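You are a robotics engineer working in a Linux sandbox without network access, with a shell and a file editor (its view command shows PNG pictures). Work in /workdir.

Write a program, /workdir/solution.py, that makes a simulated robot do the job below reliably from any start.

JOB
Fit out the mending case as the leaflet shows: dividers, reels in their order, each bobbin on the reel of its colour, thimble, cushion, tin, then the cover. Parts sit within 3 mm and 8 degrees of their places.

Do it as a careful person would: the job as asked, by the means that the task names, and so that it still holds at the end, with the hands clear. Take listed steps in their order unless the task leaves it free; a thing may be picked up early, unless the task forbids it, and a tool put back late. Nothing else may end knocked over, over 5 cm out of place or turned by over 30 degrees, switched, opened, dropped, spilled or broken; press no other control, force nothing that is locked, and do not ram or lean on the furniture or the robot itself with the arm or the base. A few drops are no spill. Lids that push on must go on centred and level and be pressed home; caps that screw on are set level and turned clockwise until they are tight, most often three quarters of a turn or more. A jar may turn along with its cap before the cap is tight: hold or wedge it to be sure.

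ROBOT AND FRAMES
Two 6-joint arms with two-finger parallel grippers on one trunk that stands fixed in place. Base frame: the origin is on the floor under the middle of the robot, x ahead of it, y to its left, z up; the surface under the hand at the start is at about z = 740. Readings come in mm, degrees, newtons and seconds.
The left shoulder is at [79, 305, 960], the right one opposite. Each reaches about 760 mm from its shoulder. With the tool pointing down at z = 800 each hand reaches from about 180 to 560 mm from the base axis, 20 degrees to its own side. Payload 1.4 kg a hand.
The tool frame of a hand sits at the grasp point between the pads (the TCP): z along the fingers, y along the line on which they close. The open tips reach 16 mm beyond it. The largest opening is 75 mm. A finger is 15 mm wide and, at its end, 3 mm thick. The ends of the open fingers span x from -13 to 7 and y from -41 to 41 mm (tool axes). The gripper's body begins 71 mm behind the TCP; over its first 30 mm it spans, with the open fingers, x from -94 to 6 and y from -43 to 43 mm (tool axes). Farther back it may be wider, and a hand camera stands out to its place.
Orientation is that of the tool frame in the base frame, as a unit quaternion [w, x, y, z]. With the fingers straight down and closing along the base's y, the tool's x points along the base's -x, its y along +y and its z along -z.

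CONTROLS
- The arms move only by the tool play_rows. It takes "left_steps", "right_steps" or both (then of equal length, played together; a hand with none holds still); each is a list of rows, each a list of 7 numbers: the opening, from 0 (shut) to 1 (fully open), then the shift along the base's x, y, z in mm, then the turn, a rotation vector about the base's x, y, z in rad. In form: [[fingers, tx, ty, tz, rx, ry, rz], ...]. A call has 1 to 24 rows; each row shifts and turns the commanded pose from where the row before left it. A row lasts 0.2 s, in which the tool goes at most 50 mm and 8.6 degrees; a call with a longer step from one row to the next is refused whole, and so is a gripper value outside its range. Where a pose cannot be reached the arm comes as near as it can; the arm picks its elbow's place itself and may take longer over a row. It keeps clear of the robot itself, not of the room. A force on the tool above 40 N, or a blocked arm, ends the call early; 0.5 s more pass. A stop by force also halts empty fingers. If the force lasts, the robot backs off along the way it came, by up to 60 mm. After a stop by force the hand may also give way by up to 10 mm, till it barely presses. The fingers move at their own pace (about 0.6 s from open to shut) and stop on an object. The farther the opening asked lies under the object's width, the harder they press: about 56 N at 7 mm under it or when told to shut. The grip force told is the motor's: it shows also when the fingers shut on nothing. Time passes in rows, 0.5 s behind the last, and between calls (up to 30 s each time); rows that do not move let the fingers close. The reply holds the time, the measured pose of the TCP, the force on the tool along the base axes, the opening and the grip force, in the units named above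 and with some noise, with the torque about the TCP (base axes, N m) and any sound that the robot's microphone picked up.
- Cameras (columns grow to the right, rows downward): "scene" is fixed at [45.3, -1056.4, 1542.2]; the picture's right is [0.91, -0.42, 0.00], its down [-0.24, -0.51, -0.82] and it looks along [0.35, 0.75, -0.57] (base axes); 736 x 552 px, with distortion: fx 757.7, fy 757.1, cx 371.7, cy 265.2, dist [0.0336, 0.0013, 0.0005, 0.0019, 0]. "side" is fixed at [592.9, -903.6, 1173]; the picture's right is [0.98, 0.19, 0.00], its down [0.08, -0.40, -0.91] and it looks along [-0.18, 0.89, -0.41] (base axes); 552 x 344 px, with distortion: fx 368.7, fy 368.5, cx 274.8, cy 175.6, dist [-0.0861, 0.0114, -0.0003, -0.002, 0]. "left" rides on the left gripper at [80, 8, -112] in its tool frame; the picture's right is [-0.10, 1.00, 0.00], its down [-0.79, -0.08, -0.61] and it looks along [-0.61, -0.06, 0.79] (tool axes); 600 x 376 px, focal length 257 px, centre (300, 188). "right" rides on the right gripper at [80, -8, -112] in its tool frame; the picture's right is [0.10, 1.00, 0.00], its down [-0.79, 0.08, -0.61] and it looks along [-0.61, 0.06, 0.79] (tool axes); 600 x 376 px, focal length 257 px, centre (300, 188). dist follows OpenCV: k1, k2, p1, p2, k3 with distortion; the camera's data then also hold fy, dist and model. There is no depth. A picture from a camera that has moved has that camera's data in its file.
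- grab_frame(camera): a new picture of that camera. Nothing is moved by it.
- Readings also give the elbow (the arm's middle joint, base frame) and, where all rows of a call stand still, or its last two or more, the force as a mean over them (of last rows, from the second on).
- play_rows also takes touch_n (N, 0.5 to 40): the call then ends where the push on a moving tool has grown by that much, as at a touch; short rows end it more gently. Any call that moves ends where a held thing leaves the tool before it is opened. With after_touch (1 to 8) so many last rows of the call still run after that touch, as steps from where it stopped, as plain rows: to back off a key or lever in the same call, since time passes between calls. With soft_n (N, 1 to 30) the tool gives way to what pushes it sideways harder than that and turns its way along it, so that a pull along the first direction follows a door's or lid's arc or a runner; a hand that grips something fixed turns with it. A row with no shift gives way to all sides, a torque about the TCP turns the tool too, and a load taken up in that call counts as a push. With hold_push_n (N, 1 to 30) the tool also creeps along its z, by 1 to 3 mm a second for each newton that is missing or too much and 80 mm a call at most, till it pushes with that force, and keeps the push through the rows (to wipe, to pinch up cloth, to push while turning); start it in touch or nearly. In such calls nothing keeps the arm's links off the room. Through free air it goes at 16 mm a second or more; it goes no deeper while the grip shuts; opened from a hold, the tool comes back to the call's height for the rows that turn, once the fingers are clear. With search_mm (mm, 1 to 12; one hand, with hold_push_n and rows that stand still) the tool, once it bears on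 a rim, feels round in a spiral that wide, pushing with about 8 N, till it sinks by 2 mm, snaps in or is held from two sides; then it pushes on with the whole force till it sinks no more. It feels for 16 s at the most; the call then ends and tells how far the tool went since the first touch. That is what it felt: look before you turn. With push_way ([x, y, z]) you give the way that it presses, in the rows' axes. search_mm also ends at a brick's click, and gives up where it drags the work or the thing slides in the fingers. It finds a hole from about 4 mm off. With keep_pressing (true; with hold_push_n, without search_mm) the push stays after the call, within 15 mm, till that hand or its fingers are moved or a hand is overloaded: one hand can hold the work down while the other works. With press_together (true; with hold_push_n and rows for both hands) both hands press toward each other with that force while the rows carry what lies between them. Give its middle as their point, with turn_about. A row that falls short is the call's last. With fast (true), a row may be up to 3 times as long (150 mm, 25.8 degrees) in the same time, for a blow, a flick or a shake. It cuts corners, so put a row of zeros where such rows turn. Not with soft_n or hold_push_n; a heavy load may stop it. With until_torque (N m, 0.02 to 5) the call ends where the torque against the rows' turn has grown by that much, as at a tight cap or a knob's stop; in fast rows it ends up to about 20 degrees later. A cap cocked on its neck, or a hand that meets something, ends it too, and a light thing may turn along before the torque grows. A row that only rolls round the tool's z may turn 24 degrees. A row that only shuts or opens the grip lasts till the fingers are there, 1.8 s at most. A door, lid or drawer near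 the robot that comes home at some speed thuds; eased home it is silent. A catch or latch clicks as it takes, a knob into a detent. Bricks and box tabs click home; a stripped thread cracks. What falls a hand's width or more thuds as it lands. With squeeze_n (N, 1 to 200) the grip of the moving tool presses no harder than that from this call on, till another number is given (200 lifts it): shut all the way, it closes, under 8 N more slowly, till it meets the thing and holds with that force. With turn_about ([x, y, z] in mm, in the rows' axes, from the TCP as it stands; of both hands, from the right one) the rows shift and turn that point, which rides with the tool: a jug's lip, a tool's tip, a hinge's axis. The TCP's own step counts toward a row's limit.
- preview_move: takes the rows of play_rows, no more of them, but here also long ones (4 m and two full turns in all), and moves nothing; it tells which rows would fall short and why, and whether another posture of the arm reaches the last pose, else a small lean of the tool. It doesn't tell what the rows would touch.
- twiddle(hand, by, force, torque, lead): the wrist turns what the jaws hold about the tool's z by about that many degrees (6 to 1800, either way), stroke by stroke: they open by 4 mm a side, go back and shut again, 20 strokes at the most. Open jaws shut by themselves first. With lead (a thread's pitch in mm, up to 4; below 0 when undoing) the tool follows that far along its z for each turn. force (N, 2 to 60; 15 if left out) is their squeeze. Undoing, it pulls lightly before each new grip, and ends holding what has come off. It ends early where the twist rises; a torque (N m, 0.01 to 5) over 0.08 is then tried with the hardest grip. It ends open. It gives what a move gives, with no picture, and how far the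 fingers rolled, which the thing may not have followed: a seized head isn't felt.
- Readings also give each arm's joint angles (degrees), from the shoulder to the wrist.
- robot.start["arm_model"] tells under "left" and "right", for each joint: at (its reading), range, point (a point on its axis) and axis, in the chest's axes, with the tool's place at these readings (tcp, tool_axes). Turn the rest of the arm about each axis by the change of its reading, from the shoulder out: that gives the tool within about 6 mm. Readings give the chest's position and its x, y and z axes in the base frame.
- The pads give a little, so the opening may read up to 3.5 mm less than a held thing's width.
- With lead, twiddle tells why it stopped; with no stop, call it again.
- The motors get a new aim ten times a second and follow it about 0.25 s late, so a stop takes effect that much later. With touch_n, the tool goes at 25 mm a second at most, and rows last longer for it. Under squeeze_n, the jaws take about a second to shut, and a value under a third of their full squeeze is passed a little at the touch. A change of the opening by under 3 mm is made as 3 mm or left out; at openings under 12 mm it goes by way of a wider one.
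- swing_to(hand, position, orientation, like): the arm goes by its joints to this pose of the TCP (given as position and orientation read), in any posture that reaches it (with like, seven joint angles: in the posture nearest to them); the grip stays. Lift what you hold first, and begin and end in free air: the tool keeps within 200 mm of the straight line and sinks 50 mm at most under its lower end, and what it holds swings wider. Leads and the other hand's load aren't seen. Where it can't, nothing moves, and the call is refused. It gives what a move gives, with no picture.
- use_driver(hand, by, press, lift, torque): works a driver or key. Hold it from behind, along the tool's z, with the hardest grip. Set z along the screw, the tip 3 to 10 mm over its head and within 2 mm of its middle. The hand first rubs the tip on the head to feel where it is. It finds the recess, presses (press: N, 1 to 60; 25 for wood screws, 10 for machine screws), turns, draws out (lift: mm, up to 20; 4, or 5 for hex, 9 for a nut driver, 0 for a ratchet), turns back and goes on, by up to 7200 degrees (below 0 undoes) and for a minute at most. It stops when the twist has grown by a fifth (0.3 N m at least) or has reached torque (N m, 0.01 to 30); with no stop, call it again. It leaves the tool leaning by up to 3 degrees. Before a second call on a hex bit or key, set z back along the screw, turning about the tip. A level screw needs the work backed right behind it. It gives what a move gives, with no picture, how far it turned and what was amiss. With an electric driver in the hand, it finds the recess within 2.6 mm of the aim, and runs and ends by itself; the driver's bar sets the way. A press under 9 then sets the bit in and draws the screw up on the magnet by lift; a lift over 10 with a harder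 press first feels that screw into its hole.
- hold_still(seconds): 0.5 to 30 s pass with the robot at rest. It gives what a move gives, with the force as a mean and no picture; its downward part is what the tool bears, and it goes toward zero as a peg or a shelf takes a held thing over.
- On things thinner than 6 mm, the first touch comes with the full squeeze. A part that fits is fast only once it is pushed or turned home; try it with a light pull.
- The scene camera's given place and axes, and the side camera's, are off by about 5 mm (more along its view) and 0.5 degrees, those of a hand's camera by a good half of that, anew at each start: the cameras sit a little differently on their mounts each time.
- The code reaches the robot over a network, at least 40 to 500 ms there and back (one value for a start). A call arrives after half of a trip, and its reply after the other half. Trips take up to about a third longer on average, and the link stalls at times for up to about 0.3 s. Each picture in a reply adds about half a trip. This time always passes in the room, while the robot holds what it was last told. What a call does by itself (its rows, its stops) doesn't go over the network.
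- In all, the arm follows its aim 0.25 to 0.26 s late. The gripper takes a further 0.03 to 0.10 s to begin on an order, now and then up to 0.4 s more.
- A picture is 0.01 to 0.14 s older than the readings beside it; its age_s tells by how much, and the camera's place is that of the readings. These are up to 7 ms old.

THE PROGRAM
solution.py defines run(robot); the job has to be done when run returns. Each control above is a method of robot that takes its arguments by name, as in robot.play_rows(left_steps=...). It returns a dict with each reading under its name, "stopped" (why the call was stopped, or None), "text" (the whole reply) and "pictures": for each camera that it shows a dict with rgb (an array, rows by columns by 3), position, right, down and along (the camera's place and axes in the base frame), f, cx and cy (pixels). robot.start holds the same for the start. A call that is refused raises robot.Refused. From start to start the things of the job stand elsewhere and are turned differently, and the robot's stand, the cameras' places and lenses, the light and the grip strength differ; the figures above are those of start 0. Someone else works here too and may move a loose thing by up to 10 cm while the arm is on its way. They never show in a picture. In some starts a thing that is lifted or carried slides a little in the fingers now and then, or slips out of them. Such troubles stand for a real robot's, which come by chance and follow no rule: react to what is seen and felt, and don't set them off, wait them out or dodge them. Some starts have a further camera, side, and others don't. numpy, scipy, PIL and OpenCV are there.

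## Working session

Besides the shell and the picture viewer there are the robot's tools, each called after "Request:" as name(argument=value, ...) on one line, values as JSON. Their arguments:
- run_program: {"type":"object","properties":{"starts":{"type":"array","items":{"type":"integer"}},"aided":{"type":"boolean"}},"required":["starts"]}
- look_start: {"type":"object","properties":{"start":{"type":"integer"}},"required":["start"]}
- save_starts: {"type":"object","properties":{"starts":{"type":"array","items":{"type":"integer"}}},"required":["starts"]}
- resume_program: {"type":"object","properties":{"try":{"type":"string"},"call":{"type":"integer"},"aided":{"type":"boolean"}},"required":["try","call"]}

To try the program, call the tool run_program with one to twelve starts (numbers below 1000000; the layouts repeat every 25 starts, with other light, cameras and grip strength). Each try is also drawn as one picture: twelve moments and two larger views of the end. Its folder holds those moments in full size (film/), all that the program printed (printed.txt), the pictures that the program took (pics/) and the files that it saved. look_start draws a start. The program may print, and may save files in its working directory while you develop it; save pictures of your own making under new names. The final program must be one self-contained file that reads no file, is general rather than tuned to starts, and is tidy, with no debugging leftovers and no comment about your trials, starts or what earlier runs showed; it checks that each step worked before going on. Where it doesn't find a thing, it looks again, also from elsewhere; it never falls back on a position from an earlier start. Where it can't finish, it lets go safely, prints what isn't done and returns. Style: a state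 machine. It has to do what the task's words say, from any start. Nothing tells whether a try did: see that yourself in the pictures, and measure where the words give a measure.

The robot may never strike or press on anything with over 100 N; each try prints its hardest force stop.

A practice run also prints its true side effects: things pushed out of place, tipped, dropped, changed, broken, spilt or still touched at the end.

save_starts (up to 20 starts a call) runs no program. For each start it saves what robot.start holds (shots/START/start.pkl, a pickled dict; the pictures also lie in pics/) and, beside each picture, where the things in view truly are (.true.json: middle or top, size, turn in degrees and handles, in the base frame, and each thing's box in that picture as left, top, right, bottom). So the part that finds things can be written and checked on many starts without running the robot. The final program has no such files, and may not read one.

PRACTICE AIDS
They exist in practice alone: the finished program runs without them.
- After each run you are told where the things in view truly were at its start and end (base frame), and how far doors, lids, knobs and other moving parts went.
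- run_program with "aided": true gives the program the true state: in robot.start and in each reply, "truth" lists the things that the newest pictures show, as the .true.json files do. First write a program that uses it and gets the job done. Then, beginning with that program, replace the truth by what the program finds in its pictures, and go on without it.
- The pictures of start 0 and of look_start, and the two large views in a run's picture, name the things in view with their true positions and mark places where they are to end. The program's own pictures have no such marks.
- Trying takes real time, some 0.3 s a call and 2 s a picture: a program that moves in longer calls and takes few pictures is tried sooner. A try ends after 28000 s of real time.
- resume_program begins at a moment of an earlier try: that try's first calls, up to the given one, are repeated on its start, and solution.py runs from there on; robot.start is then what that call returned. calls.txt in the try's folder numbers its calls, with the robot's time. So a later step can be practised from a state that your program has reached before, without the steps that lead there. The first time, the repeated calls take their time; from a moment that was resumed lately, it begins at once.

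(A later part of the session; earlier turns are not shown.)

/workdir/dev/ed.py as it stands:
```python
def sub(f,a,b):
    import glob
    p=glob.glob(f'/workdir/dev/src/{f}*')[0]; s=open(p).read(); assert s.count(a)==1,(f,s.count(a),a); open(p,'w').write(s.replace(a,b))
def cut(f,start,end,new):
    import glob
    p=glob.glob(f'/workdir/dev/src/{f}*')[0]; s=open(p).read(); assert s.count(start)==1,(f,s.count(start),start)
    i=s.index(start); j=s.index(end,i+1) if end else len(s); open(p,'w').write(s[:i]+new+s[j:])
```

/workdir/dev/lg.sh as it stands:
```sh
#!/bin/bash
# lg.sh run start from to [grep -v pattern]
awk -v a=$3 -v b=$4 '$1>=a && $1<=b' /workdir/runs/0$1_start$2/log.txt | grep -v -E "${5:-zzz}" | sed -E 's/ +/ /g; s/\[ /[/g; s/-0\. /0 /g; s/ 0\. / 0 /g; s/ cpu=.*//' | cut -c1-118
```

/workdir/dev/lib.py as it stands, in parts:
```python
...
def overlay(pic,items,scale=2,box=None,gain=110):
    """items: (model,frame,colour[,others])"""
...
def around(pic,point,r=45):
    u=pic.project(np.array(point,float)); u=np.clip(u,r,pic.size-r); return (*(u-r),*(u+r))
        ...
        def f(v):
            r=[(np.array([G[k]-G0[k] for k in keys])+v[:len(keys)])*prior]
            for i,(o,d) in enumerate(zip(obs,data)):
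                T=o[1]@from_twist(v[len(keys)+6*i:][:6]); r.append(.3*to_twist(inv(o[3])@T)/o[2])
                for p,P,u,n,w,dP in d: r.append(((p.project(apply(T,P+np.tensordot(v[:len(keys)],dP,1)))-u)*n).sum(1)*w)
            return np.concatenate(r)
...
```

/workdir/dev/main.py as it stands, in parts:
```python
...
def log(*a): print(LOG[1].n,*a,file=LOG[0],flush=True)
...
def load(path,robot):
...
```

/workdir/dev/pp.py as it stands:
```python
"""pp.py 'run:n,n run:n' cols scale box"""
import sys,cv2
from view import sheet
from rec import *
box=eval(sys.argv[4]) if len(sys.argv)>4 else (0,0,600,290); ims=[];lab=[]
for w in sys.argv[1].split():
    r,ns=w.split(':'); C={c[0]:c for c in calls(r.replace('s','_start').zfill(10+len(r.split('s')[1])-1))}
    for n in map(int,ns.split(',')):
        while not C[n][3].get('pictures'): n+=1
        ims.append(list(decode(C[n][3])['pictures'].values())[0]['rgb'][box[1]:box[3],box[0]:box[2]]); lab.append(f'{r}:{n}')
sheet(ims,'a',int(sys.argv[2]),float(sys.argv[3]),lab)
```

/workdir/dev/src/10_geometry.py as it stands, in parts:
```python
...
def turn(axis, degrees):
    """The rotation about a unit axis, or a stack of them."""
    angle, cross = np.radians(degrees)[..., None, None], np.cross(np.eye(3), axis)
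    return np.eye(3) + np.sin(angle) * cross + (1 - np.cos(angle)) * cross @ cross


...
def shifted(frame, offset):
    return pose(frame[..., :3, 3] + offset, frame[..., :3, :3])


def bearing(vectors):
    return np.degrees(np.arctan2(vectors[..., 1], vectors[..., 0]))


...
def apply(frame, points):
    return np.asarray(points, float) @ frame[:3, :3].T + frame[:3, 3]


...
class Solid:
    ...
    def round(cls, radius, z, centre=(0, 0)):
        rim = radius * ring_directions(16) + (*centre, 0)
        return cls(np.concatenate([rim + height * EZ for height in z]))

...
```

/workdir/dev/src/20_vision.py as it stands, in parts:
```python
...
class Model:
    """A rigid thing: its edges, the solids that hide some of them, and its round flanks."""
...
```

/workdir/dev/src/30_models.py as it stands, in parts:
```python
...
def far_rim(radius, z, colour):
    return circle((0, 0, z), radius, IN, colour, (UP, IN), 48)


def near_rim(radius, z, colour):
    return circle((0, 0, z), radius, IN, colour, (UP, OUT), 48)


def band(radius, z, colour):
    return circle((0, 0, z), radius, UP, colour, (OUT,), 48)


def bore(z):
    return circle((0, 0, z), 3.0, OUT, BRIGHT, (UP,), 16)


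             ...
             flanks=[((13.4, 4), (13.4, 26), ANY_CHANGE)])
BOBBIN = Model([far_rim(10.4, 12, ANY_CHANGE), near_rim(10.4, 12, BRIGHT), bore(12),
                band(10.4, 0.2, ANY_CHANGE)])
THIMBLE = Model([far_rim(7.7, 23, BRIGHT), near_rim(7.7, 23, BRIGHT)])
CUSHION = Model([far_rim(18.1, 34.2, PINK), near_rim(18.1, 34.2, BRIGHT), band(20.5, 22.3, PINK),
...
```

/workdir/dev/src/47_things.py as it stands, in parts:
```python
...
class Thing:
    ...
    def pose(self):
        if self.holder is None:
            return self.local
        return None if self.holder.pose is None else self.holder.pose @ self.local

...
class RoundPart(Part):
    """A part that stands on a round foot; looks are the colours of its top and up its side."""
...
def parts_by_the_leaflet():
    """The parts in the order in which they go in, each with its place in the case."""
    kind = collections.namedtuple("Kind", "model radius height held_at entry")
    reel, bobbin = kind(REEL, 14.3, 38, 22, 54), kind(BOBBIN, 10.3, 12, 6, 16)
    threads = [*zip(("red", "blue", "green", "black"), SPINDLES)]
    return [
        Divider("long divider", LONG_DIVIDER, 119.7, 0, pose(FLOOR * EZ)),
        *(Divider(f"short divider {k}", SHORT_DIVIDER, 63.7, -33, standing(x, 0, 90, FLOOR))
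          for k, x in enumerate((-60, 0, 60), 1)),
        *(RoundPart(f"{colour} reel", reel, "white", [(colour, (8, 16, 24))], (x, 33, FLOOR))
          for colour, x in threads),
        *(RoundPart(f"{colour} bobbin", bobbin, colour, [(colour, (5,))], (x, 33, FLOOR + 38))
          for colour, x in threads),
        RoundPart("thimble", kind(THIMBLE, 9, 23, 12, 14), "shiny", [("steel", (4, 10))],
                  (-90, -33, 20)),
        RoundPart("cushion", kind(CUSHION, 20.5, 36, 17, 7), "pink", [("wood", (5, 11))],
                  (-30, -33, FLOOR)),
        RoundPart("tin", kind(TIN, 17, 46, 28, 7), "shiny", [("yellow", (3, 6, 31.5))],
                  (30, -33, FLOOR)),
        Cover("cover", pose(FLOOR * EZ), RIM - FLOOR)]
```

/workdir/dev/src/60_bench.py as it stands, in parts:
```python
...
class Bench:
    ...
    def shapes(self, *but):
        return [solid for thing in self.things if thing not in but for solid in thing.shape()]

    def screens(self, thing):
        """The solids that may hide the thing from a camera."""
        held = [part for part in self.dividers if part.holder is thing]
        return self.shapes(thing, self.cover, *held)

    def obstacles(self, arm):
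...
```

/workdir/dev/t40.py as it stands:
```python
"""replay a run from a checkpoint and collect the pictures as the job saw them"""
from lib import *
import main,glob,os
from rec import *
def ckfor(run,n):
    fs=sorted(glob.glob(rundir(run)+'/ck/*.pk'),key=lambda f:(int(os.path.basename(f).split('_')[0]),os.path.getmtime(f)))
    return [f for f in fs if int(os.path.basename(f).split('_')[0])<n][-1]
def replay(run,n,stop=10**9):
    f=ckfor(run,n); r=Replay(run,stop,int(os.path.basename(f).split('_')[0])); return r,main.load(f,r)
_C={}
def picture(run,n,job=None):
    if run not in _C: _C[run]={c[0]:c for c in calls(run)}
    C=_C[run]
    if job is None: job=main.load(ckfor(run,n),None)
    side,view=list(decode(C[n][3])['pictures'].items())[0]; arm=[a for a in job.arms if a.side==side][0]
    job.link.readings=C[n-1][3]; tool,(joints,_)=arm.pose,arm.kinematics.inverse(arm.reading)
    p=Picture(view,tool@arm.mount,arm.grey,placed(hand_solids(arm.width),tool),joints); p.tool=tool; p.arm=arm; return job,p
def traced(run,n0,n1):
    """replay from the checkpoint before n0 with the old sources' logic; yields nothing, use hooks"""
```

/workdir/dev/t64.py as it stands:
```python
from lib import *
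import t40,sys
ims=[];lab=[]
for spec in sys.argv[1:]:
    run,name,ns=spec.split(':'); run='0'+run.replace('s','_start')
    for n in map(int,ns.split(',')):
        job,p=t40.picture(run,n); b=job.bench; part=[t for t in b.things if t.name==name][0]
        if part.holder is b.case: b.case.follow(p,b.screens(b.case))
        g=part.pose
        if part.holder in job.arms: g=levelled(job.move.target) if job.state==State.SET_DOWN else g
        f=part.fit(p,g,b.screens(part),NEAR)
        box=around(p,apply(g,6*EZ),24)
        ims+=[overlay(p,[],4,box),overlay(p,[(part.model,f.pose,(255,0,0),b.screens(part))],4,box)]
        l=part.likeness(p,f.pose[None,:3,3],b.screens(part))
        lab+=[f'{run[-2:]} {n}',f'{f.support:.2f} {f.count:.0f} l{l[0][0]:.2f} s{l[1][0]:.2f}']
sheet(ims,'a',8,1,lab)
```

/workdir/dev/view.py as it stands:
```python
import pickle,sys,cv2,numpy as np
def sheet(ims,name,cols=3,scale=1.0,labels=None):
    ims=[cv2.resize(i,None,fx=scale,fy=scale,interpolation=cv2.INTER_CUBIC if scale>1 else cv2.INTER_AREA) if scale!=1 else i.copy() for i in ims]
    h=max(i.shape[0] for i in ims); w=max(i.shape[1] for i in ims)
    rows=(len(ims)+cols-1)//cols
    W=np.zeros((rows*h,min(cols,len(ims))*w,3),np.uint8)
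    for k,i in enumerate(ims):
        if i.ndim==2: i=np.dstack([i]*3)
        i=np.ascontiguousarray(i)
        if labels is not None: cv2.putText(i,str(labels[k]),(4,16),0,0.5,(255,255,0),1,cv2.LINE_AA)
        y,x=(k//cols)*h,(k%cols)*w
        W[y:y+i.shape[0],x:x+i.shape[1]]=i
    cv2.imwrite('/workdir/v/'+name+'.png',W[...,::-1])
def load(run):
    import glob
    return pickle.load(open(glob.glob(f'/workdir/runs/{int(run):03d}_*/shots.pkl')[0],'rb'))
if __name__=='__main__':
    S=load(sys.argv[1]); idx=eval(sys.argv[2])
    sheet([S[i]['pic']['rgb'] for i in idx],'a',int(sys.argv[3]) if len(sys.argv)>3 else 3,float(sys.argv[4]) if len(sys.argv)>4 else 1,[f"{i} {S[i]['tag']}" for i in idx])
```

View /workdir/v/a.png

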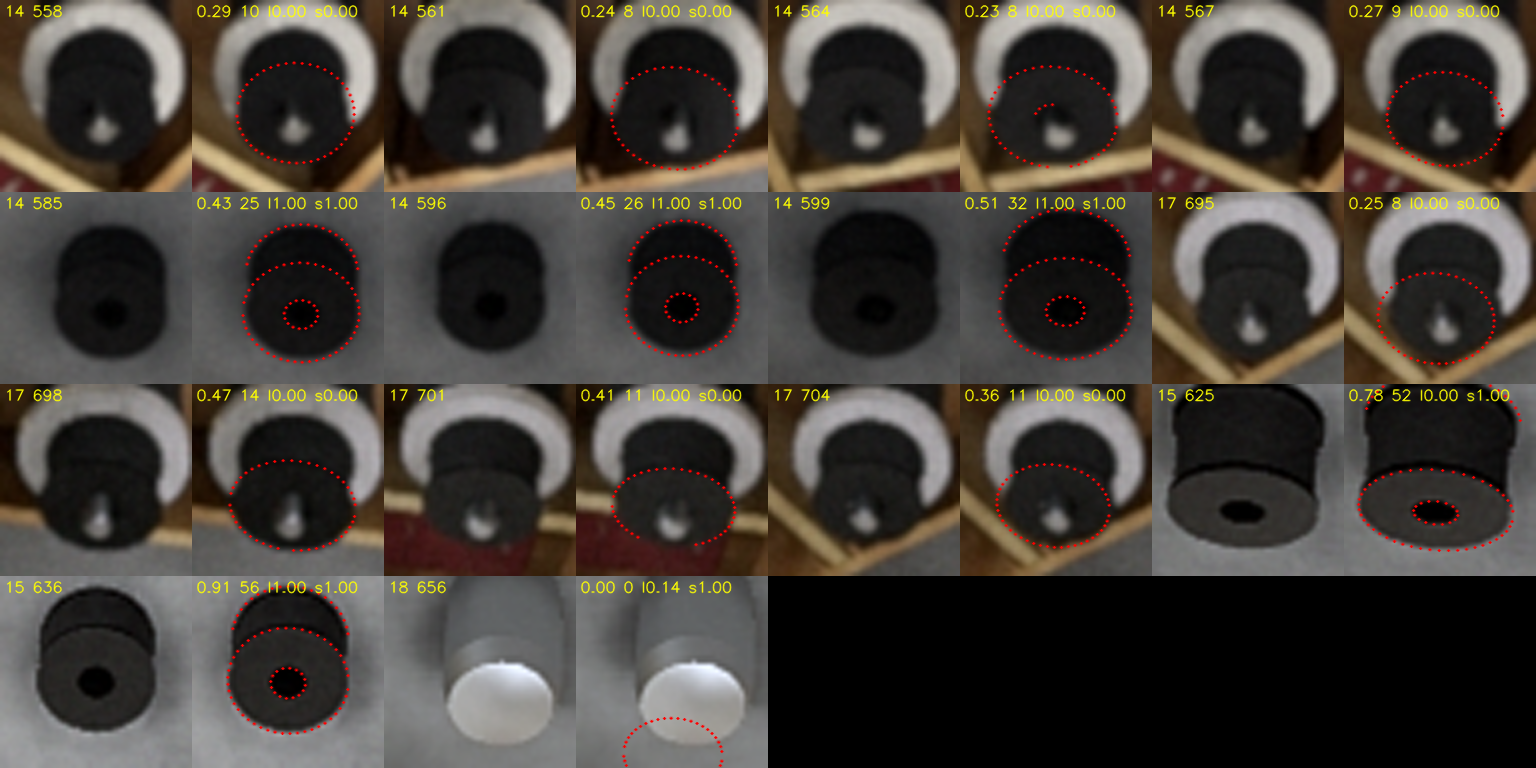

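```bash
cd /workdir/dev; python - <<'E'
from ed import *
sub('30','''BOBBIN = Model([far_rim(10.4, 12, ANY_CHANGE), near_rim(10.4, 12, BRIGHT), bore(12),
                band(10.4, 0.2, ANY_CHANGE)])
''','''BLACK_BOBBIN = Model([far_rim(10.4, 12, -BRIGHT), band(10.4, 0.2, -BRIGHT)])
BOBBIN = Model([far_rim(10.4, 12, ANY_CHANGE), near_rim(10.4, 12, BRIGHT), bore(12),
                band(10.4, 0.2, ANY_CHANGE)])
''')
sub('47','''    reel, bobbin = kind(REEL, 14.3, 38, 22, 54), kind(BOBBIN, 10.3, 12, 6, 16)
''','''    reel = kind(REEL, 14.3, 38, 22, 54)
''')
sub('47','''        *(RoundPart(f"{colour} bobbin", bobbin, colour, [(colour, (5,))], (x, 33, FLOOR + 38))
          for colour, x in threads),
''','''        *(RoundPart(f"{colour} bobbin",
                    kind(BLACK_BOBBIN if colour == "black" else BOBBIN, 10.3, 12, 6, 16),
                    colour, [(colour, (5,))], (x, 33, FLOOR + 38)) for colour, x in threads),
''')
sub('60','''        return self.shapes(thing, self.cover, *held)
''','''        foot = thing.pose[2, 3] if thing.holder is self.case else TABLE
        return [solid for solid in self.shapes(thing, self.cover, *held)
                if solid.corners[:, 2].max() > foot + 2]
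''')
E
sed -i 's/^        g=part.pose$/        part.model=[t for t in parts_by_the_leaflet() if t.name==name][0].model; g=part.pose/' t64.py
python t64.py "22s14:black bobbin:558,561,564,567,585,596,599" "22s17:black bobbin:695,698,701,704" "22s15:black bobbin:625,636"; cd ..; grep -l -E "left the tool|slipped" runs/*/log.txt; grep -h -E "left the tool|slipped" runs/*/log.txt; dev/lg.sh 22 19 290 345 "STATE PLAN|fit case"
```

```text
runs/022_start19/log.txt
319 PRINT SET_DOWN: the left hand was stopped: stopped in row 8 (left hand): the held thing left the tool; the commanded pose is now the measured one
295 fit long divider 3 0.07 10 [0 0 -0.2 0 0.1 0 ]
295 fit long divider 5 0.92 78 [0 0 0.2 2.1 6. -1.7]
295 STATE PICK long divider left tilt 15 cost 12 from [582. 246.] yaw 15 to [0. 0.] yaw 0 seat True t=355
299 fit long divider 3 0.88 120 [0 -0.1 0.3 -0.2 2.1 1.8]
302 fit long divider 3 0.77 117 [0. 0 0 -0.9 0.1 1. ]
305 hold long divider [0. 0 -0.2 1. 0.3 0.8] F [0.4 0.5 0.8] w 3.2
309 fit long divider 3 0.02 1 [0. 0 0. 0 -0.1 0 ]
309 STATE SEAT t=368
312 fit long divider 3 0.03 2 [0. 0 0.1 0 -0.7 0.1]
315 sight 0.2 [-0.1 -0.2 0 -0.1 -0.1 1.1] F [-2.9 1.1 0.8] w 3.2
316 lower False [-0.1 2. 0.1 -1.3 -0.4 26.3] F [-1. -0.1 4.3]
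317 PRINT SEAT: the long divider does not go in
317 STATE RECOVER t=377
318 STATE PICK long divider left tilt 15 cost 49 from [490. 37.] yaw 30 to [580. 240.] yaw 15 seat False t=378
318 STATE SET_DOWN t=378
319 PRINT SET_DOWN: the left hand was stopped: stopped in row 8 (left hand): the held thing left the tool; the command
319 STATE RECOVER t=383
321 STATE SEARCH t=385
327 found long divider [583.1 249.2 739.3] 16.0
327 STATE PICK long divider left tilt 15 cost 12 from [583. 249.] yaw 16 to [0. 0.] yaw 0 seat True t=392
331 fit long divider 3 0.92 126 [0. 0 -0.1 -2.6 -1.6 -0.3]
334 fit long divider 3 0.89 136 [0. -0.1 -0.1 -0.6 -0.3 -0.2]
336 hold long divider [0 0 0. 0.1 0.3 0.3] F [2.2 0 -0.1] w 3.4
340 fit long divider 3 0.02 1 [0. 0 0. 0 -0.3 0 ]
340 STATE SEAT t=405
343 fit long divider 3 0.05 3 [0. 0 0.2 0 -0.7 0.2]
```

View /workdir/v/a.png

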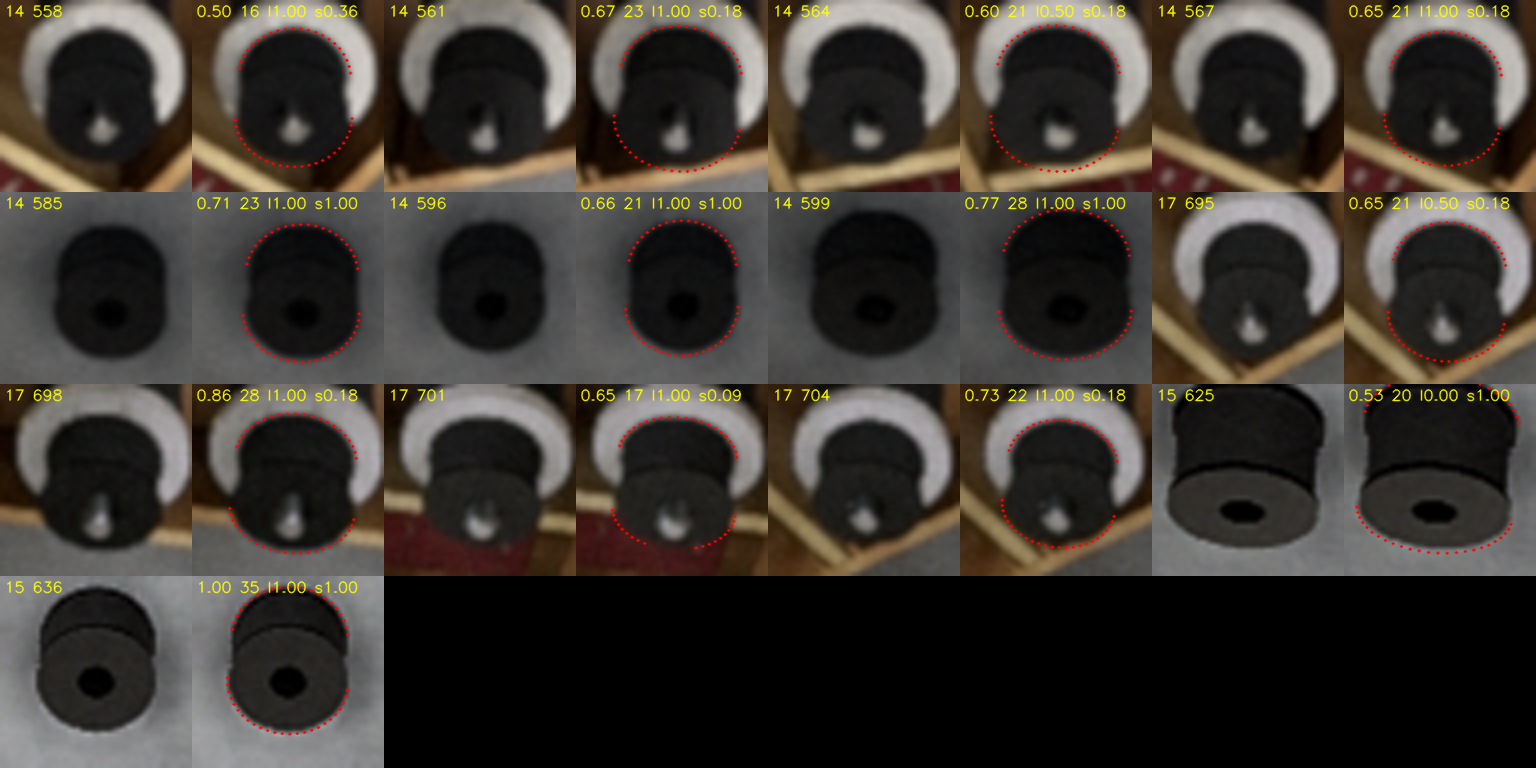

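```bash
cd /workdir/dev; python - <<'E'
from ed import *
sub('30','BLACK_BOBBIN = Model([far_rim(10.4, 12, -BRIGHT), band(10.4, 0.2, -BRIGHT)])','BLACK_BOBBIN = Model([far_rim(10.0, 12, -BRIGHT), band(10.1, 0.2, -BRIGHT)])')
E
sed -i 's/^sheet(ims/print(lab[1::2]); sheet(ims/' t64.py; python t64.py "22s14:black bobbin:558,561,564,567,585,596,599" "22s17:black bobbin:695,698,701,704" "22s15:black bobbin:625,636"; ls ../runs/022_start17/ck | grep -E "^9(4|5)"; echo '{"ck":"/workdir/runs/022_start17/ck/949_PLAN.pk","until":"sum(job.setbacks.values())>14"}' > cfg.json; cat ../solution.py
```

```text
['0.81 26 l1.00 s0.36', '0.72 24 l1.00 s0.18', '0.76 26 l0.50 s0.18', '0.79 25 l1.00 s0.27', '1.00 32 l1.00 s1.00', '1.00 31 l1.00 s1.00', '1.00 35 l1.00 s1.00', '0.75 23 l0.50 s0.18', '1.00 31 l1.00 s0.18', '0.70 17 l0.50 s0.18', '0.74 21 l1.00 s0.18', '1.00 37 l0.17 s1.00', '1.00 33 l1.00 s1.00']
947_CHECK.pk
949_PICK.pk
949_PLAN.pk
959_RECOVER.pk
import sys
sys.path.insert(0, '/workdir/dev')
from main import run
```

Request:
resume_program(try="022_start17", call=949)

```text
start 17: the program ran to its end; ended at 1324 s after 79 calls; force stops 0; side effects: none; picture: runs/023_start17/film.png
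truly, at the start (base frame, mm): mending case middle [692.0, -33.0, 771.0], turned 82.0 degrees; long divider middle [596.0, 308.0, 758.0], turned -122.0 degrees; short divider middle [494.0, 372.0, 758.0], turned -122.0 degrees; short divider middle [528.0, 350.0, 758.0], turned -122.0 degrees; short divider middle [562.0, 329.0, 758.0], turned -122.0 degrees; red cotton reel middle [549.0, -159.0, 759.0], turned 61.0 degrees; red bobbin middle [488.0, -133.0, 746.0], turned -124.0 degrees; blue cotton reel middle [525.0, -491.0, 759.0], turned -52.0 degrees; blue bobbin middle [669.0, -225.0, 746.0], turned -110.0 degrees; green cotton reel middle [428.0, -192.0, 759.0], turned -108.0 degrees; green bobbin middle [544.0, 34.0, 746.0], turned 78.0 degrees; black cotton reel middle [496.0, -215.0, 759.0], turned -19.0 degrees; black bobbin middle [506.0, -372.0, 746.0], turned -22.0 degrees; thimble middle [590.0, -331.0, 751.0], turned 110.0 degrees; pin cushion middle [674.0, -394.0, 760.0], turned -159.0 degrees; button tin middle [473.0, -78.0, 763.0], turned -155.0 degrees
truly, at the end (base frame, mm): mending case middle [485.0, -14.0, 771.0], turned 83.0 degrees; long divider middle [485.0, -14.0, 760.0], turned 83.0 degrees; short divider middle [493.0, 45.0, 760.0], turned 173.0 degrees; short divider middle [485.0, -14.0, 760.0], turned 173.0 degrees; short divider middle [478.0, -73.0, 760.0], turned 173.0 degrees; red cotton reel middle [442.0, -99.0, 767.0], turned 100.0 degrees; red bobbin middle [442.0, -99.0, 792.0], turned -77.0 degrees; blue cotton reel middle [449.0, -40.0, 767.0], turned 29.0 degrees; blue bobbin middle [449.0, -40.0, 792.0], turned -102.0 degrees; green cotton reel middle [456.0, 20.0, 767.0], turned -70.0 degrees; green bobbin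 middle [456.0, 21.0, 792.0], turned 70.0 degrees; black cotton reel middle [463.0, 79.0, 767.0], turned 19.0 degrees; black bobbin middle [463.0, 79.0, 792.0], turned 20.0 degrees; thimble middle [508.0, -107.0, 772.0], turned 134.0 degrees; pin cushion middle [514.0, -47.0, 768.0], turned -90.0 degrees; button tin middle [521.0, 12.0, 771.0], turned -176.0 degrees
973 SET_DOWN: the cover is not where it was
1028 the case is fitted out
```

```bash
cd /workdir; dev/lg.sh 23 17 949 1030 "STATE PLAN|fit case"; cd dev; echo '{"ck":"/workdir/runs/022_start12/ck/793_PLAN.pk","until":"sum(job.setbacks.values())>14"}' > cfg.json
```

```text
949 STATE PICK cover left tilt 70 cost 455 from [799. 291.] yaw -102 to [700. 220.] yaw -120 seat False t=1221
953 fit cover 5 0.76 145 [0. 0 0.7 0.6 5.9 -3.5]
956 fit cover 5 0.87 217 [-0.2 -0.1 -0.5 0.6 0.3 -2.2]
959 hold cover [0.1 -0.3 0.1 0.7 0 0.9] F [2.5 0.6 0.2] w 24.9
963 fit cover 5 0.62 48 [0. 0 -2.1 -0.2 0.4 0.1]
963 STATE SET_DOWN t=1240
966 fit cover 5 0.94 73 [0.1 0.3 -4.2 -0.7 0.4 0 ]
973 fit cover 5 0.53 94 [0 0 0.5 -1. 0.9 -4. ]
973 fit cover 5 0.50 88 [0 0 0.5 -1. 0.8 -4. ]
973 PRINT SET_DOWN: the cover is not where it was
973 STATE RECOVER t=1252
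973 STATE SEARCH t=1252
979 found cover [691. 222. 740.] 60.0
979 STATE PICK cover left tilt 40 cost 329 from [691. 222.] yaw -120 to [0. 0.] yaw 180 seat True t=1259
983 fit cover 5 0.87 243 [-0.1 0.1 -1.1 -3.6 5.8 -1.4]
986 fit cover 5 0.65 202 [0.1 -0.2 1.4 0 -2.1 -2.6]
989 hold cover [0 0 -0.3 0.5 -0.1 0.7] F [-3.8 -0.2 0.1] w 24.8
993 fit cover 5 0.38 59 [0.1 0 1.4 -0.2 0.8 0 ]
993 STATE SEAT t=1278
996 fit cover 5 0.42 66 [0.2 0.1 1.1 -0.5 1.2 0 ]
1001 sight 0.9 [-0.2 0 -0.1 0.4 -0.4 -0.4] F [-1.5 2.5 -2.7] w 24.8
1002 lower False [1.6 0.4 -0.2 0.2 7.4 15.9] F [5.3 -4.4 0.3]
1005 fit cover 5 0.19 30 [-0.1 0 -1. 0.1 -0.4 -0.1]
1011 sight 6.8 [0.5 -0.2 1. 1.1 4. 0.3] F [-1.1 1.1 -2.6] w 24.8
1016 sight 1.0 [0 -0.1 0.1 0.4 0.6 0.4] F [-1.2 1.8 -4. ] w 24.8
1020 sight 5.2 [0.4 -0.1 1.3 1.8 1. 1.1] F [-4.1 2.1 6.8] w 24.8
1020 lower True [0.4 -0.1 1.3 1.8 1. 1.1] F [-4.1 2.1 6.8]
1024 STATE CHECK t=1316
1026 fit cover 5 1.00 94 [-0.1 -0.4 -0.1 0.8 0.2 0 ]
1026 PRINT in place: cover
1026 STATE FINISH t=1318
1028 PRINT the case is fitted out
```

View /workdir/runs/023_start17/film.png

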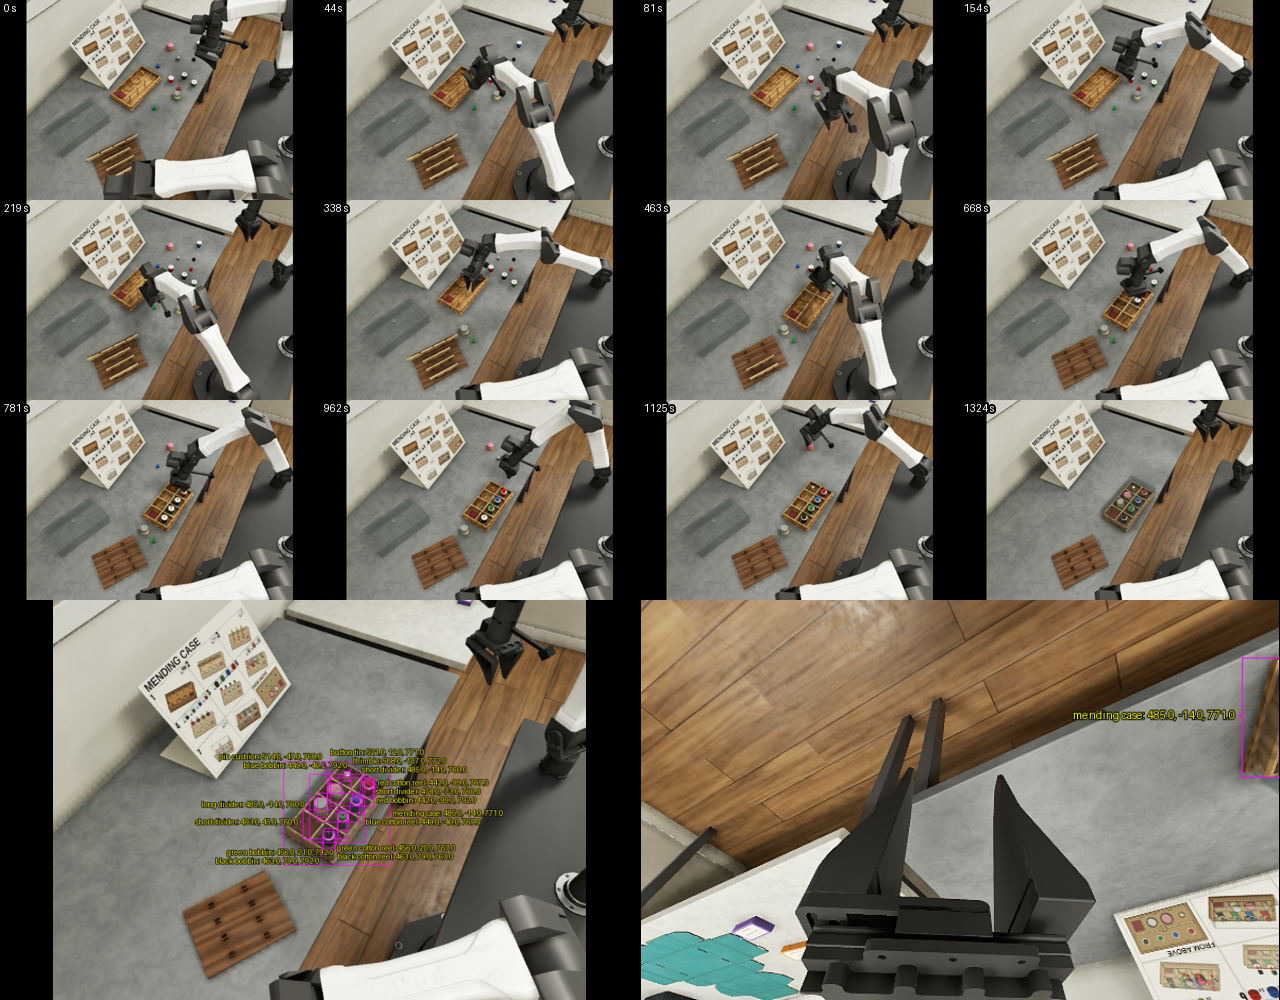

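Request:
resume_program(try="022_start12", call=793)

```text
start 12: the program ran to its end; ended at 1050 s after 154 calls; force stops 0; side effects: none; picture: runs/024_start12/film.png
truly, at the start (base frame, mm): mending case middle [588.0, 84.0, 771.0], turned -81.0 degrees; long divider middle [516.0, 444.0, 758.0], turned -93.0 degrees; short divider middle [396.0, 452.0, 758.0], turned -93.0 degrees; short divider middle [436.0, 449.0, 758.0], turned -93.0 degrees; short divider middle [476.0, 447.0, 758.0], turned -93.0 degrees; red cotton reel middle [387.0, -260.0, 759.0], turned 162.0 degrees; red bobbin middle [565.0, -164.0, 746.0], turned 155.0 degrees; blue cotton reel middle [745.0, 190.0, 759.0], turned -96.0 degrees; blue bobbin middle [453.0, -11.0, 746.0], turned 153.0 degrees; green cotton reel middle [462.0, -283.0, 759.0], turned 102.0 degrees; green bobbin middle [495.0, -182.0, 746.0], turned -101.0 degrees; black cotton reel middle [613.0, -100.0, 759.0], turned 26.0 degrees; black bobbin middle [376.0, 14.0, 746.0], turned 41.0 degrees; thimble middle [426.0, -67.0, 751.0], turned -174.0 degrees; pin cushion middle [464.0, -359.0, 760.0], turned 37.0 degrees; button tin middle [499.0, -96.0, 763.0], turned -9.0 degrees
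truly, at the end (base frame, mm): mending case middle [454.0, 26.0, 771.0], turned -81.0 degrees; long divider middle [455.0, 26.0, 760.0], turned 99.0 degrees; short divider middle [464.0, -33.0, 760.0], turned -171.0 degrees; short divider middle [454.0, 26.0, 760.0], turned -171.0 degrees; short divider middle [445.0, 85.0, 760.0], turned -171.0 degrees; red cotton reel middle [472.0, 120.0, 767.0], turned -175.0 degrees; red bobbin middle [473.0, 120.0, 792.0], turned 178.0 degrees; blue cotton reel middle [482.0, 61.0, 767.0], turned -135.0 degrees; blue bobbin middle [483.0, 61.0, 792.0], turned 179.0 degrees; green cotton reel middle [492.0, 2.0, 767.0], turned 170.0 degrees; green bobbin middle [492.0, 2.0, 792.0], turned -78.0 degrees; black cotton reel middle [502.0, -58.0, 767.0], turned 65.0 degrees; black bobbin middle [501.0, -57.0, 792.0], turned 8.0 degrees; thimble middle [407.0, 110.0, 772.0], turned -151.0 degrees; pin cushion middle [418.0, 51.0, 768.0], turned 120.0 degrees; button tin middle [427.0, -8.0, 771.0], turned 29.0 degrees
801 PICK: the cover has been moved
825 SET_DOWN: the cover is not where it was
902 SEAT: the cover does not go in
947 the case is fitted out
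```

```bash
cd /workdir; dev/lg.sh 24 12 793 950 "STATE PLAN|fit case|STATE REC"
```

```text
793 STATE PICK cover left tilt 70 cost 124 from [745. 402.] yaw -68 to [620. 280.] yaw -135 seat False t=876
798 fit cover 5 0.63 116 [0. 0 -0.5 -2.4 -1.6 -0.1]
801 fit cover 5 0.47 125 [0. 0.1 0.3 -2.2 9.6 0.2]
801 fit cover 5 0.82 220 [0 0.1 0.4 6.2 17.2 0.2]
801 PRINT PICK: the cover has been moved
802 STATE PICK cover left tilt 70 cost 124 from [761. 404.] yaw -68 to [620. 280.] yaw -135 seat False t=890
806 fit cover 5 0.67 121 [0 0 -0.9 0.8 -1.8 -1.6]
809 fit cover 5 0.86 221 [-0.2 0.2 -1. -0.5 1.7 0.9]
811 hold cover [-0.3 -0.4 0 0.1 -0.3 1.8] F [2. -0.3 1.2] w 24.3
815 fit cover 5 0.65 49 [0.2 -0.1 -1.1 0 1. -0.1]
815 STATE SET_DOWN t=903
818 fit cover 5 0.50 37 [-0.1 0 -1.8 -0.1 0 -0.4]
825 fit cover 5 0.55 95 [0. 0 0.1 0.6 -5.5 -1.1]
825 fit cover 5 0.49 84 [0 0 0.2 0.8 -6.7 -1.8]
825 PRINT SET_DOWN: the cover is not where it was
825 STATE SEARCH t=915
831 found cover [607. 282. 740.] 32.0
831 STATE PICK cover left tilt 25 cost 33 from [607. 282.] yaw -148 to [0. 0.] yaw 180 seat True t=922
835 fit cover 5 0.96 260 [-0.1 0 6. -10.2 4.5 -0.8]
838 fit cover 5 0.91 269 [0. 0 0 1.4 1.2 -0.6]
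842 hold cover [-0.1 -0.3 0.2 0 0. -0.5] F [-7.8 1.5 0.5] w 24.6
846 fit cover 5 0.87 125 [0. -0.1 0.2 -0.1 0.2 -0.2]
846 STATE SEAT t=936
849 fit cover 5 0.45 65 [0.1 -0.1 0.1 -0.4 0.4 -0.9]
855 sight 3.0 [0.3 -0.3 0.2 2.5 -0.5 -0.6] F [0.7 0.3 -2. ] w 24.0
859 sight 1.0 [0.2 -0.2 0 0.9 0.3 -0.8] F [0.5 0.5 -3.3] w 24.0
863 sight 1.0 [-0.3 1. 0.2 -0.7 -0.1 7.3] F [0.3 3. 16.6] w 24.0
863 lower False [-0.3 1. 0.2 -0.7 -0.1 7.3] F [0.3 3. 16.6]
866 fit cover 5 0.08 11 [0 0 1.3 -0.1 0 -0.1]
872 sight 0.8 [0.1 0 -0.1 -0.6 -0.2 0.8] F [-2.3 0.3 -3.1] w 24.0
876 sight 3.3 [0. 1. 0.9 -1.5 0 7.4] F [0.3 2.7 18.4] w 24.0
876 lower False [0. 1. 0.9 -1.5 0 7.4] F [0.3 2.7 18.4]
879 fit cover 5 0.19 28 [0. 0 -2.6 -0.1 0 0. ]
885 sight 1.4 [-0.2 0.2 0.1 -1. -0.8 1.7] F [3.6 -1.1 -0.3] w 24.0
891 sight 2.4 [-0.1 0.4 0.1 -2. -1. 1.2] F [-0.9 1. 2. ] w 24.0
897 sight 2.7 [-0.2 0.5 0.1 -2.2 -1.1 1.2] F [4. -2.1 5.3] w 24.0
901 sight 1.9 [-0.2 0.3 -0.6 0.5 0 7.8] F [-2.3 3.1 24. ] w 24.0
901 lower False [-0.2 0.3 -0.6 0.5 0 7.8] F [-2.3 3.1 24. ]
902 PRINT SEAT: the cover does not go in
902 STATE PICK cover left tilt 25 cost 83 from [448. 25.] yaw 98 to [620. 280.] yaw -135 seat False t=995
902 STATE SET_DOWN t=995
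905 fit cover 5 0.13 18 [0.1 0 -2.3 -0.2 0.1 -0.2]
912 fit cover 5 0.97 260 [-0.1 0.1 0.2 -3.1 0.5 -0.1]
912 STATE PICK cover left tilt 25 cost 37 from [618. 283.] yaw -135 to [0. 0.] yaw 0 seat True t=1010
916 fit cover 5 0.89 243 [-0.1 0 -0.1 0.7 0 -0.6]
919 fit cover 5 0.83 248 [0 0.1 -0.7 0.6 1.1 -0.2]
922 hold cover [-0.2 0.4 -0.2 -0.3 0 -1.5] F [-8.1 0.9 0.5] w 25.1
926 fit cover 5 0.66 107 [-0.1 0.2 0.7 -0.3 -0.2 0.1]
926 STATE SEAT t=1024
929 fit cover 5 0.68 111 [0 0.1 0 -0.2 -0.1 -0.2]
935 sight 1.2 [-0.4 0 0. -0.8 -0.8 -1.7] F [2.1 -2.4 -2.9] w 25.1
939 sight 1.0 [-0.1 -0.1 -0.1 -0.6 -0.4 -0.4] F [1.3 -1.4 7.7] w 25.1
939 lower True [-0.1 -0.1 -0.1 -0.6 -0.4 -0.4] F [1.3 -1.4 7.7]
943 STATE CHECK t=1044
945 fit cover 5 0.85 89 [0.1 0 0 -0.6 -0.4 -0.4]
945 PRINT in place: cover
945 STATE FINISH t=1045
947 PRINT the case is fitted out
```

```bash
cd /workdir/dev; python pp.py "24s12:846,849,855,866,905,926" 3 2.5 200,90,400,230
```

```text
(no output)
```

View /workdir/v/a.png

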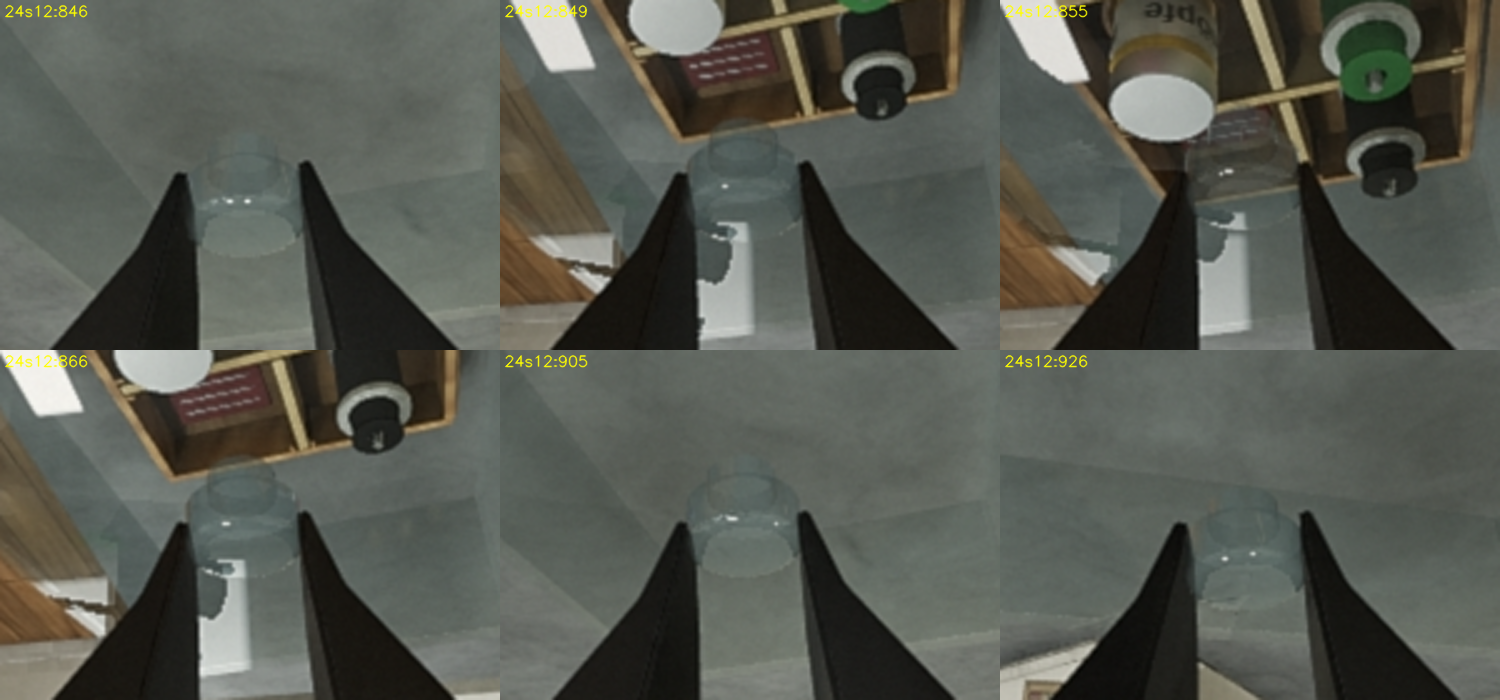

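```bash
cd /workdir/dev; cat > t65.py <<'E'
from lib import *
import t40,re,sys,glob
rows=[]
for d in sorted(sum([glob.glob(f'/workdir/runs/{r}_start*') for r in sys.argv[1:]],[])):
    run=d.split('/')[-1]; st=None; first=False
    for l in open(d+'/log.txt'):
        w=l.split()
        if len(w)>2 and w[1]=='STATE': st=w[2]; first=True; continue
        if st in('SEAT','SET_DOWN') and first and len(w)>2 and w[1]=='fit' and w[2]!='case':
            first=False; n=int(w[0])
            job,p=t40.picture(run,n); part=job.move.part
            if part.holder not in job.arms: continue
            fresh=[t for t in parts_by_the_leaflet() if t.name==part.name][0]
            if not isinstance(part,Cover): part.model=fresh.model
            p.arm=None
            rows.append((run,n,part.name,p,part.pose,part.local,job.bench.screens(part)))
    t40._C.clear()
for r in rows: r[3].rgb=r[3].rgb.astype(np.float16); r[3].__dict__.pop('smooth')
pickle.dump(rows,open('inhand65.pk','wb')); print(len(rows))
E
time python t65.py 022 023 024; cat > t66.py <<'E'
from lib import *
rows=pickle.load(open('inhand65.pk','rb')); P={t.name:t for t in parts_by_the_leaflet()}
S=collections.defaultdict(list)
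for run,n,name,p,g,local,o in rows:
    p.rgb=p.rgb.astype(np.float32); p.smooth=cv2.GaussianBlur(p.rgb,(0,0),.6)
    part=P[name]; grip=inv(local); pivot=pose(apply(grip,PINCH),turn(EZ,bearing(grip[:3,1])-90))
    F=[part.fit(p,shifted(g,-d*EZ),o,(8,4,2),part.spread_in_hand,pivot) for d in (0,5,10)]
    s=[f.support for f in F]; kind=name.split()[-1] if 'short' not in name else 'short'
    S[kind if name!='black bobbin' else name].append(s[0])
    if max(s[1:])>s[0]+.07 or s[0]<.45: print(run[1:3],run[-2:],n,name,*[f'{f.support:.2f}/{f.count:.0f} {(f.pose[:3,3]-g[:3,3]).round(1)}' for f in F],sep=' | ')
for k,v in S.items(): print(k,len(v),np.percentile(v,[10,50,90]))
E
python t66.py | sed -E 's/ +/ /g'
```

```text
210
22 | 10 | 612 | thimble | 0.30/7 [-0. -0. -0.] | 0.15/4 [ 0.1 0. -5. ] | 0.42/10 [ -0.9 -0.3 -10.6]
22 | 10 | 701 | cover | 0.22/34 [ 0.3 -0.3 0. ] | 0.14/27 [-0.1 -0.2 -5. ] | 0.30/64 [-0. 0. -9.9]
22 | 11 | 637 | thimble | 0.42/10 [-0. -0. -0.] | 0.22/5 [ 0.1 -0. -5. ] | 0.40/9 [ -1. -0.1 -10.6]
22 | 12 | 275 | short divider 1 | 0.80/24 [ 0.2 0.1 -0.1] | 0.93/28 [ 1.5 0.1 -2.8] | 0.25/8 [ -0.1 0.7 -10.1]
22 | 12 | 723 | thimble | 0.30/7 [ 0. 0. -0.] | 0.21/4 [ 0.1 0.2 -4.9] | 0.27/6 [ -0. -0.2 -10.2]
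22 | 14 | 707 | thimble | 0.02/1 [-0.3 -0.1 -0.2] | 0.21/5 [-0.5 -0.3 -5.4] | 0.23/5 [ -0.6 -0.2 -10.5]
22 | 14 | 737 | cushion | 0.36/32 [-0.1 0.1 -0.6] | 0.11/11 [ 0.1 0.2 -4.9] | 0.18/19 [ -0.2 0.2 -10.4]
22 | 15 | 143 | thimble | 0.32/7 [ 0. -0. -0.] | 0.20/4 [ 0.1 -0. -4.9] | 0.36/8 [ -0.8 -0.3 -10.6]
22 | 15 | 678 | thimble | 0.35/8 [-0. 0. 0.] | 0.07/1 [-0. -0. -5.] | 0.45/10 [ -0.9 -0.1 -10.5]
22 | 15 | 772 | cover | 0.39/78 [ 0. -0. -0.1] | 0.43/87 [ 0.8 -1.1 -3.9] | 0.05/11 [ 0.1 -0. -9.8]
22 | 16 | 598 | thimble | 0.32/7 [-0. -0. -0.] | 0.20/4 [ 0.1 -0. -5. ] | 0.38/8 [ -1.2 -0.4 -10.7]
22 | 16 | 703 | cover | 0.44/97 [ 0.3 -0.1 0.1] | 0.41/91 [ 1.6 -1.5 -4.2] | 0.05/11 [ 0.2 -0.1 -9.9]
22 | 17 | 275 | long divider | 0.48/32 [ 0.3 0.4 -1.5] | 0.56/37 [-0.2 -0. -5.6] | 0.41/27 [-0.8 0.1 -9.2]
22 | 17 | 834 | thimble | 0.32/7 [-0.5 -0.1 -0.3] | 0.18/4 [-0.4 -0.2 -5.3] | 0.27/6 [ -0.5 0.2 -10.2]
22 | 17 | 881 | cushion | 0.38/34 [-0.4 -0.1 -0.6] | 0.12/11 [-0.2 -0.1 -5. ] | 0.12/12 [ -0.2 -0.2 -10.1]
22 | 18 | 144 | long divider | 0.63/38 [ 0.1 -0.2 -0.3] | 0.70/43 [-0.5 -0.6 -5. ] | 0.55/33 [-1. 0.2 -9.4]
22 | 18 | 649 | thimble | 0.34/7 [-0.1 0. -0.1] | 0.00/0 [-0. -0. -5.] | 0.03/1 [ -0. 0. -10.]
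22 | 18 | 709 | cushion | 0.35/32 [-0. -0.7 0.2] | 0.07/7 [-0.2 -0.5 -5. ] | 0.14/14 [ -0. -0.4 -10. ]
22 | 19 | 155 | long divider | 0.05/3 [ 0. -0.1 -0.1] | 0.05/3 [ 0.3 -0.5 -4.9] | 0.07/4 [ 0.4 -0.4 -9.8]
22 | 19 | 170 | long divider | 0.02/1 [ 0. -0.2 0. ] | 0.02/1 [ 0.1 -0.5 -4.9] | 0.02/1 [ -0. 0. -10.]
22 | 19 | 193 | long divider | 0.05/3 [ 0.3 -0.6 0.2] | 0.03/2 [ 0.1 -0.3 -4.9] | 0.00/0 [ -0.1 0.1 -10. ]
22 | 19 | 210 | long divider | 0.02/1 [ 0.1 -0.3 0. ] | 0.02/1 [ 0. -0. -5.] | 0.00/0 [ -0.1 0.2 -10. ]
22 | 19 | 233 | long divider | 0.03/2 [ 0.1 -0.2 0.1] | 0.03/2 [ 0.3 -0.6 -4.9] | 0.07/4 [ -0. 0.1 -10. ]
22 | 19 | 248 | long divider | 0.02/1 [ 0.1 -0.3 0. ] | 0.02/1 [ 0. -0.1 -5. ] | 0.02/1 [ 0.1 -0.4 -10. ]
22 | 19 | 271 | long divider | 0.03/2 [ 0.2 -0.3 0. ] | 0.03/2 [ 0.2 -0.7 -5.1] | 0.07/4 [ -0.2 0.3 -10.1]
22 | 19 | 288 | long divider | 0.02/1 [ 0.1 -0.3 0. ] | 0.00/0 [-0.1 0.2 -5. ] | 0.02/1 [ -0. 0.1 -10. ]
22 | 19 | 312 | long divider | 0.03/2 [ 0.4 -0.6 0.1] | 0.05/3 [-0. 0. -5.] | 0.03/2 [ 0.1 -0.2 -10. ]
22 | 19 | 343 | long divider | 0.05/3 [ 0.4 -0.6 0.2] | 0.03/2 [ 0.1 -0.2 -5. ] | 0.02/1 [ -0.1 0.2 -10. ]
22 | 19 | 353 | long divider | 0.02/1 [ 0.1 -0.3 0. ] | 0.02/1 [ 0. -0.1 -5. ] | 0.02/1 [ 0.1 -0.4 -10. ]
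22 | 19 | 376 | long divider | 0.07/4 [ 0.2 -0.4 -0. ] | 0.03/2 [ 0.3 -0.5 -5. ] | 0.02/1 [ 0.2 -0.4 -9.9]
22 | 19 | 385 | long divider | 0.02/1 [ 0.1 -0.4 0. ] | 0.02/1 [ 0.1 -0.4 -5. ] | 0.00/0 [ -0. 0.1 -10. ]
22 | 19 | 408 | long divider | 0.03/2 [ 0.3 -0.5 0.1] | 0.02/1 [ 0. 0.1 -5. ] | 0.03/2 [ -0.1 0.2 -10. ]
22 | 19 | 423 | long divider | 0.02/1 [ 0.1 -0.3 0. ] | 0.02/1 [ 0.2 -0.6 -4.9] | 0.02/1 [ -0. 0.1 -10. ]
22 | 19 | 447 | long divider | 0.07/4 [ 0.3 -0.6 0.1] | 0.03/2 [ 0.3 -0.5 -4.9] | 0.05/3 [ -0.1 0.2 -10. ]
23 | 17 | 996 | cover | 0.42/93 [ 0.5 0.1 -0.2] | 0.26/57 [ 1.4 0.2 -3.3] | 0.04/10 [ 0.6 -0.1 -9.6]
24 | 12 | 905 | cover | 0.11/23 [ 0.3 0.1 -0.2] | 0.91/174 [-0.7 -0.9 -7.1] | 0.92/178 [ 0.6 0.3 -8.5]
cushion 12 [0.36 0.51 0.77]
divider 25 [0.02 0.05 0.85]
short 27 [0.64 0.89 1. ]
reel 49 [0.68 0.8 0.96]
bobbin 31 [0.69 0.78 0.94]
black bobbin 20 [0.93 1. 1. ]
thimble 15 [0.3 0.35 0.59]
tin 11 [0.7 0.88 0.93]
cover 20 [0.38 0.63 0.83]
real	0m11.683s
user	0m8.604s
sys	0m1.707s
```

```bash
cd /workdir/dev; cat > t67.py <<'E'
from lib import *
import sys
rows=pickle.load(open('inhand65.pk','rb')); P={t.name:t for t in parts_by_the_leaflet()}
ims=[];lab=[]
for run,n,name,p,g,local,o in rows:
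    if name not in sys.argv[1].split(',') or run.endswith('19'): continue
    p.rgb=p.rgb.astype(np.float32); p.smooth=cv2.GaussianBlur(p.rgb,(0,0),.6)
    part=P[name]; grip=inv(local); pivot=pose(apply(grip,PINCH),turn(EZ,bearing(grip[:3,1])-90))
    f=part.fit(p,g,o,(8,4,2),part.spread_in_hand,pivot)
    r=int(sys.argv[2]); box=around(p,apply(g,15*EZ),r)
    ims+=[overlay(p,[(part.model,f.pose,(255,0,0),o)],125/r,box,gain=130)]; lab+=[f'{run[-2:]} {n} {f.support:.2f}']
sheet(ims[:18],'a',6,1,lab)
E
python t67.py thimble 32
```

```text
(no output)
```

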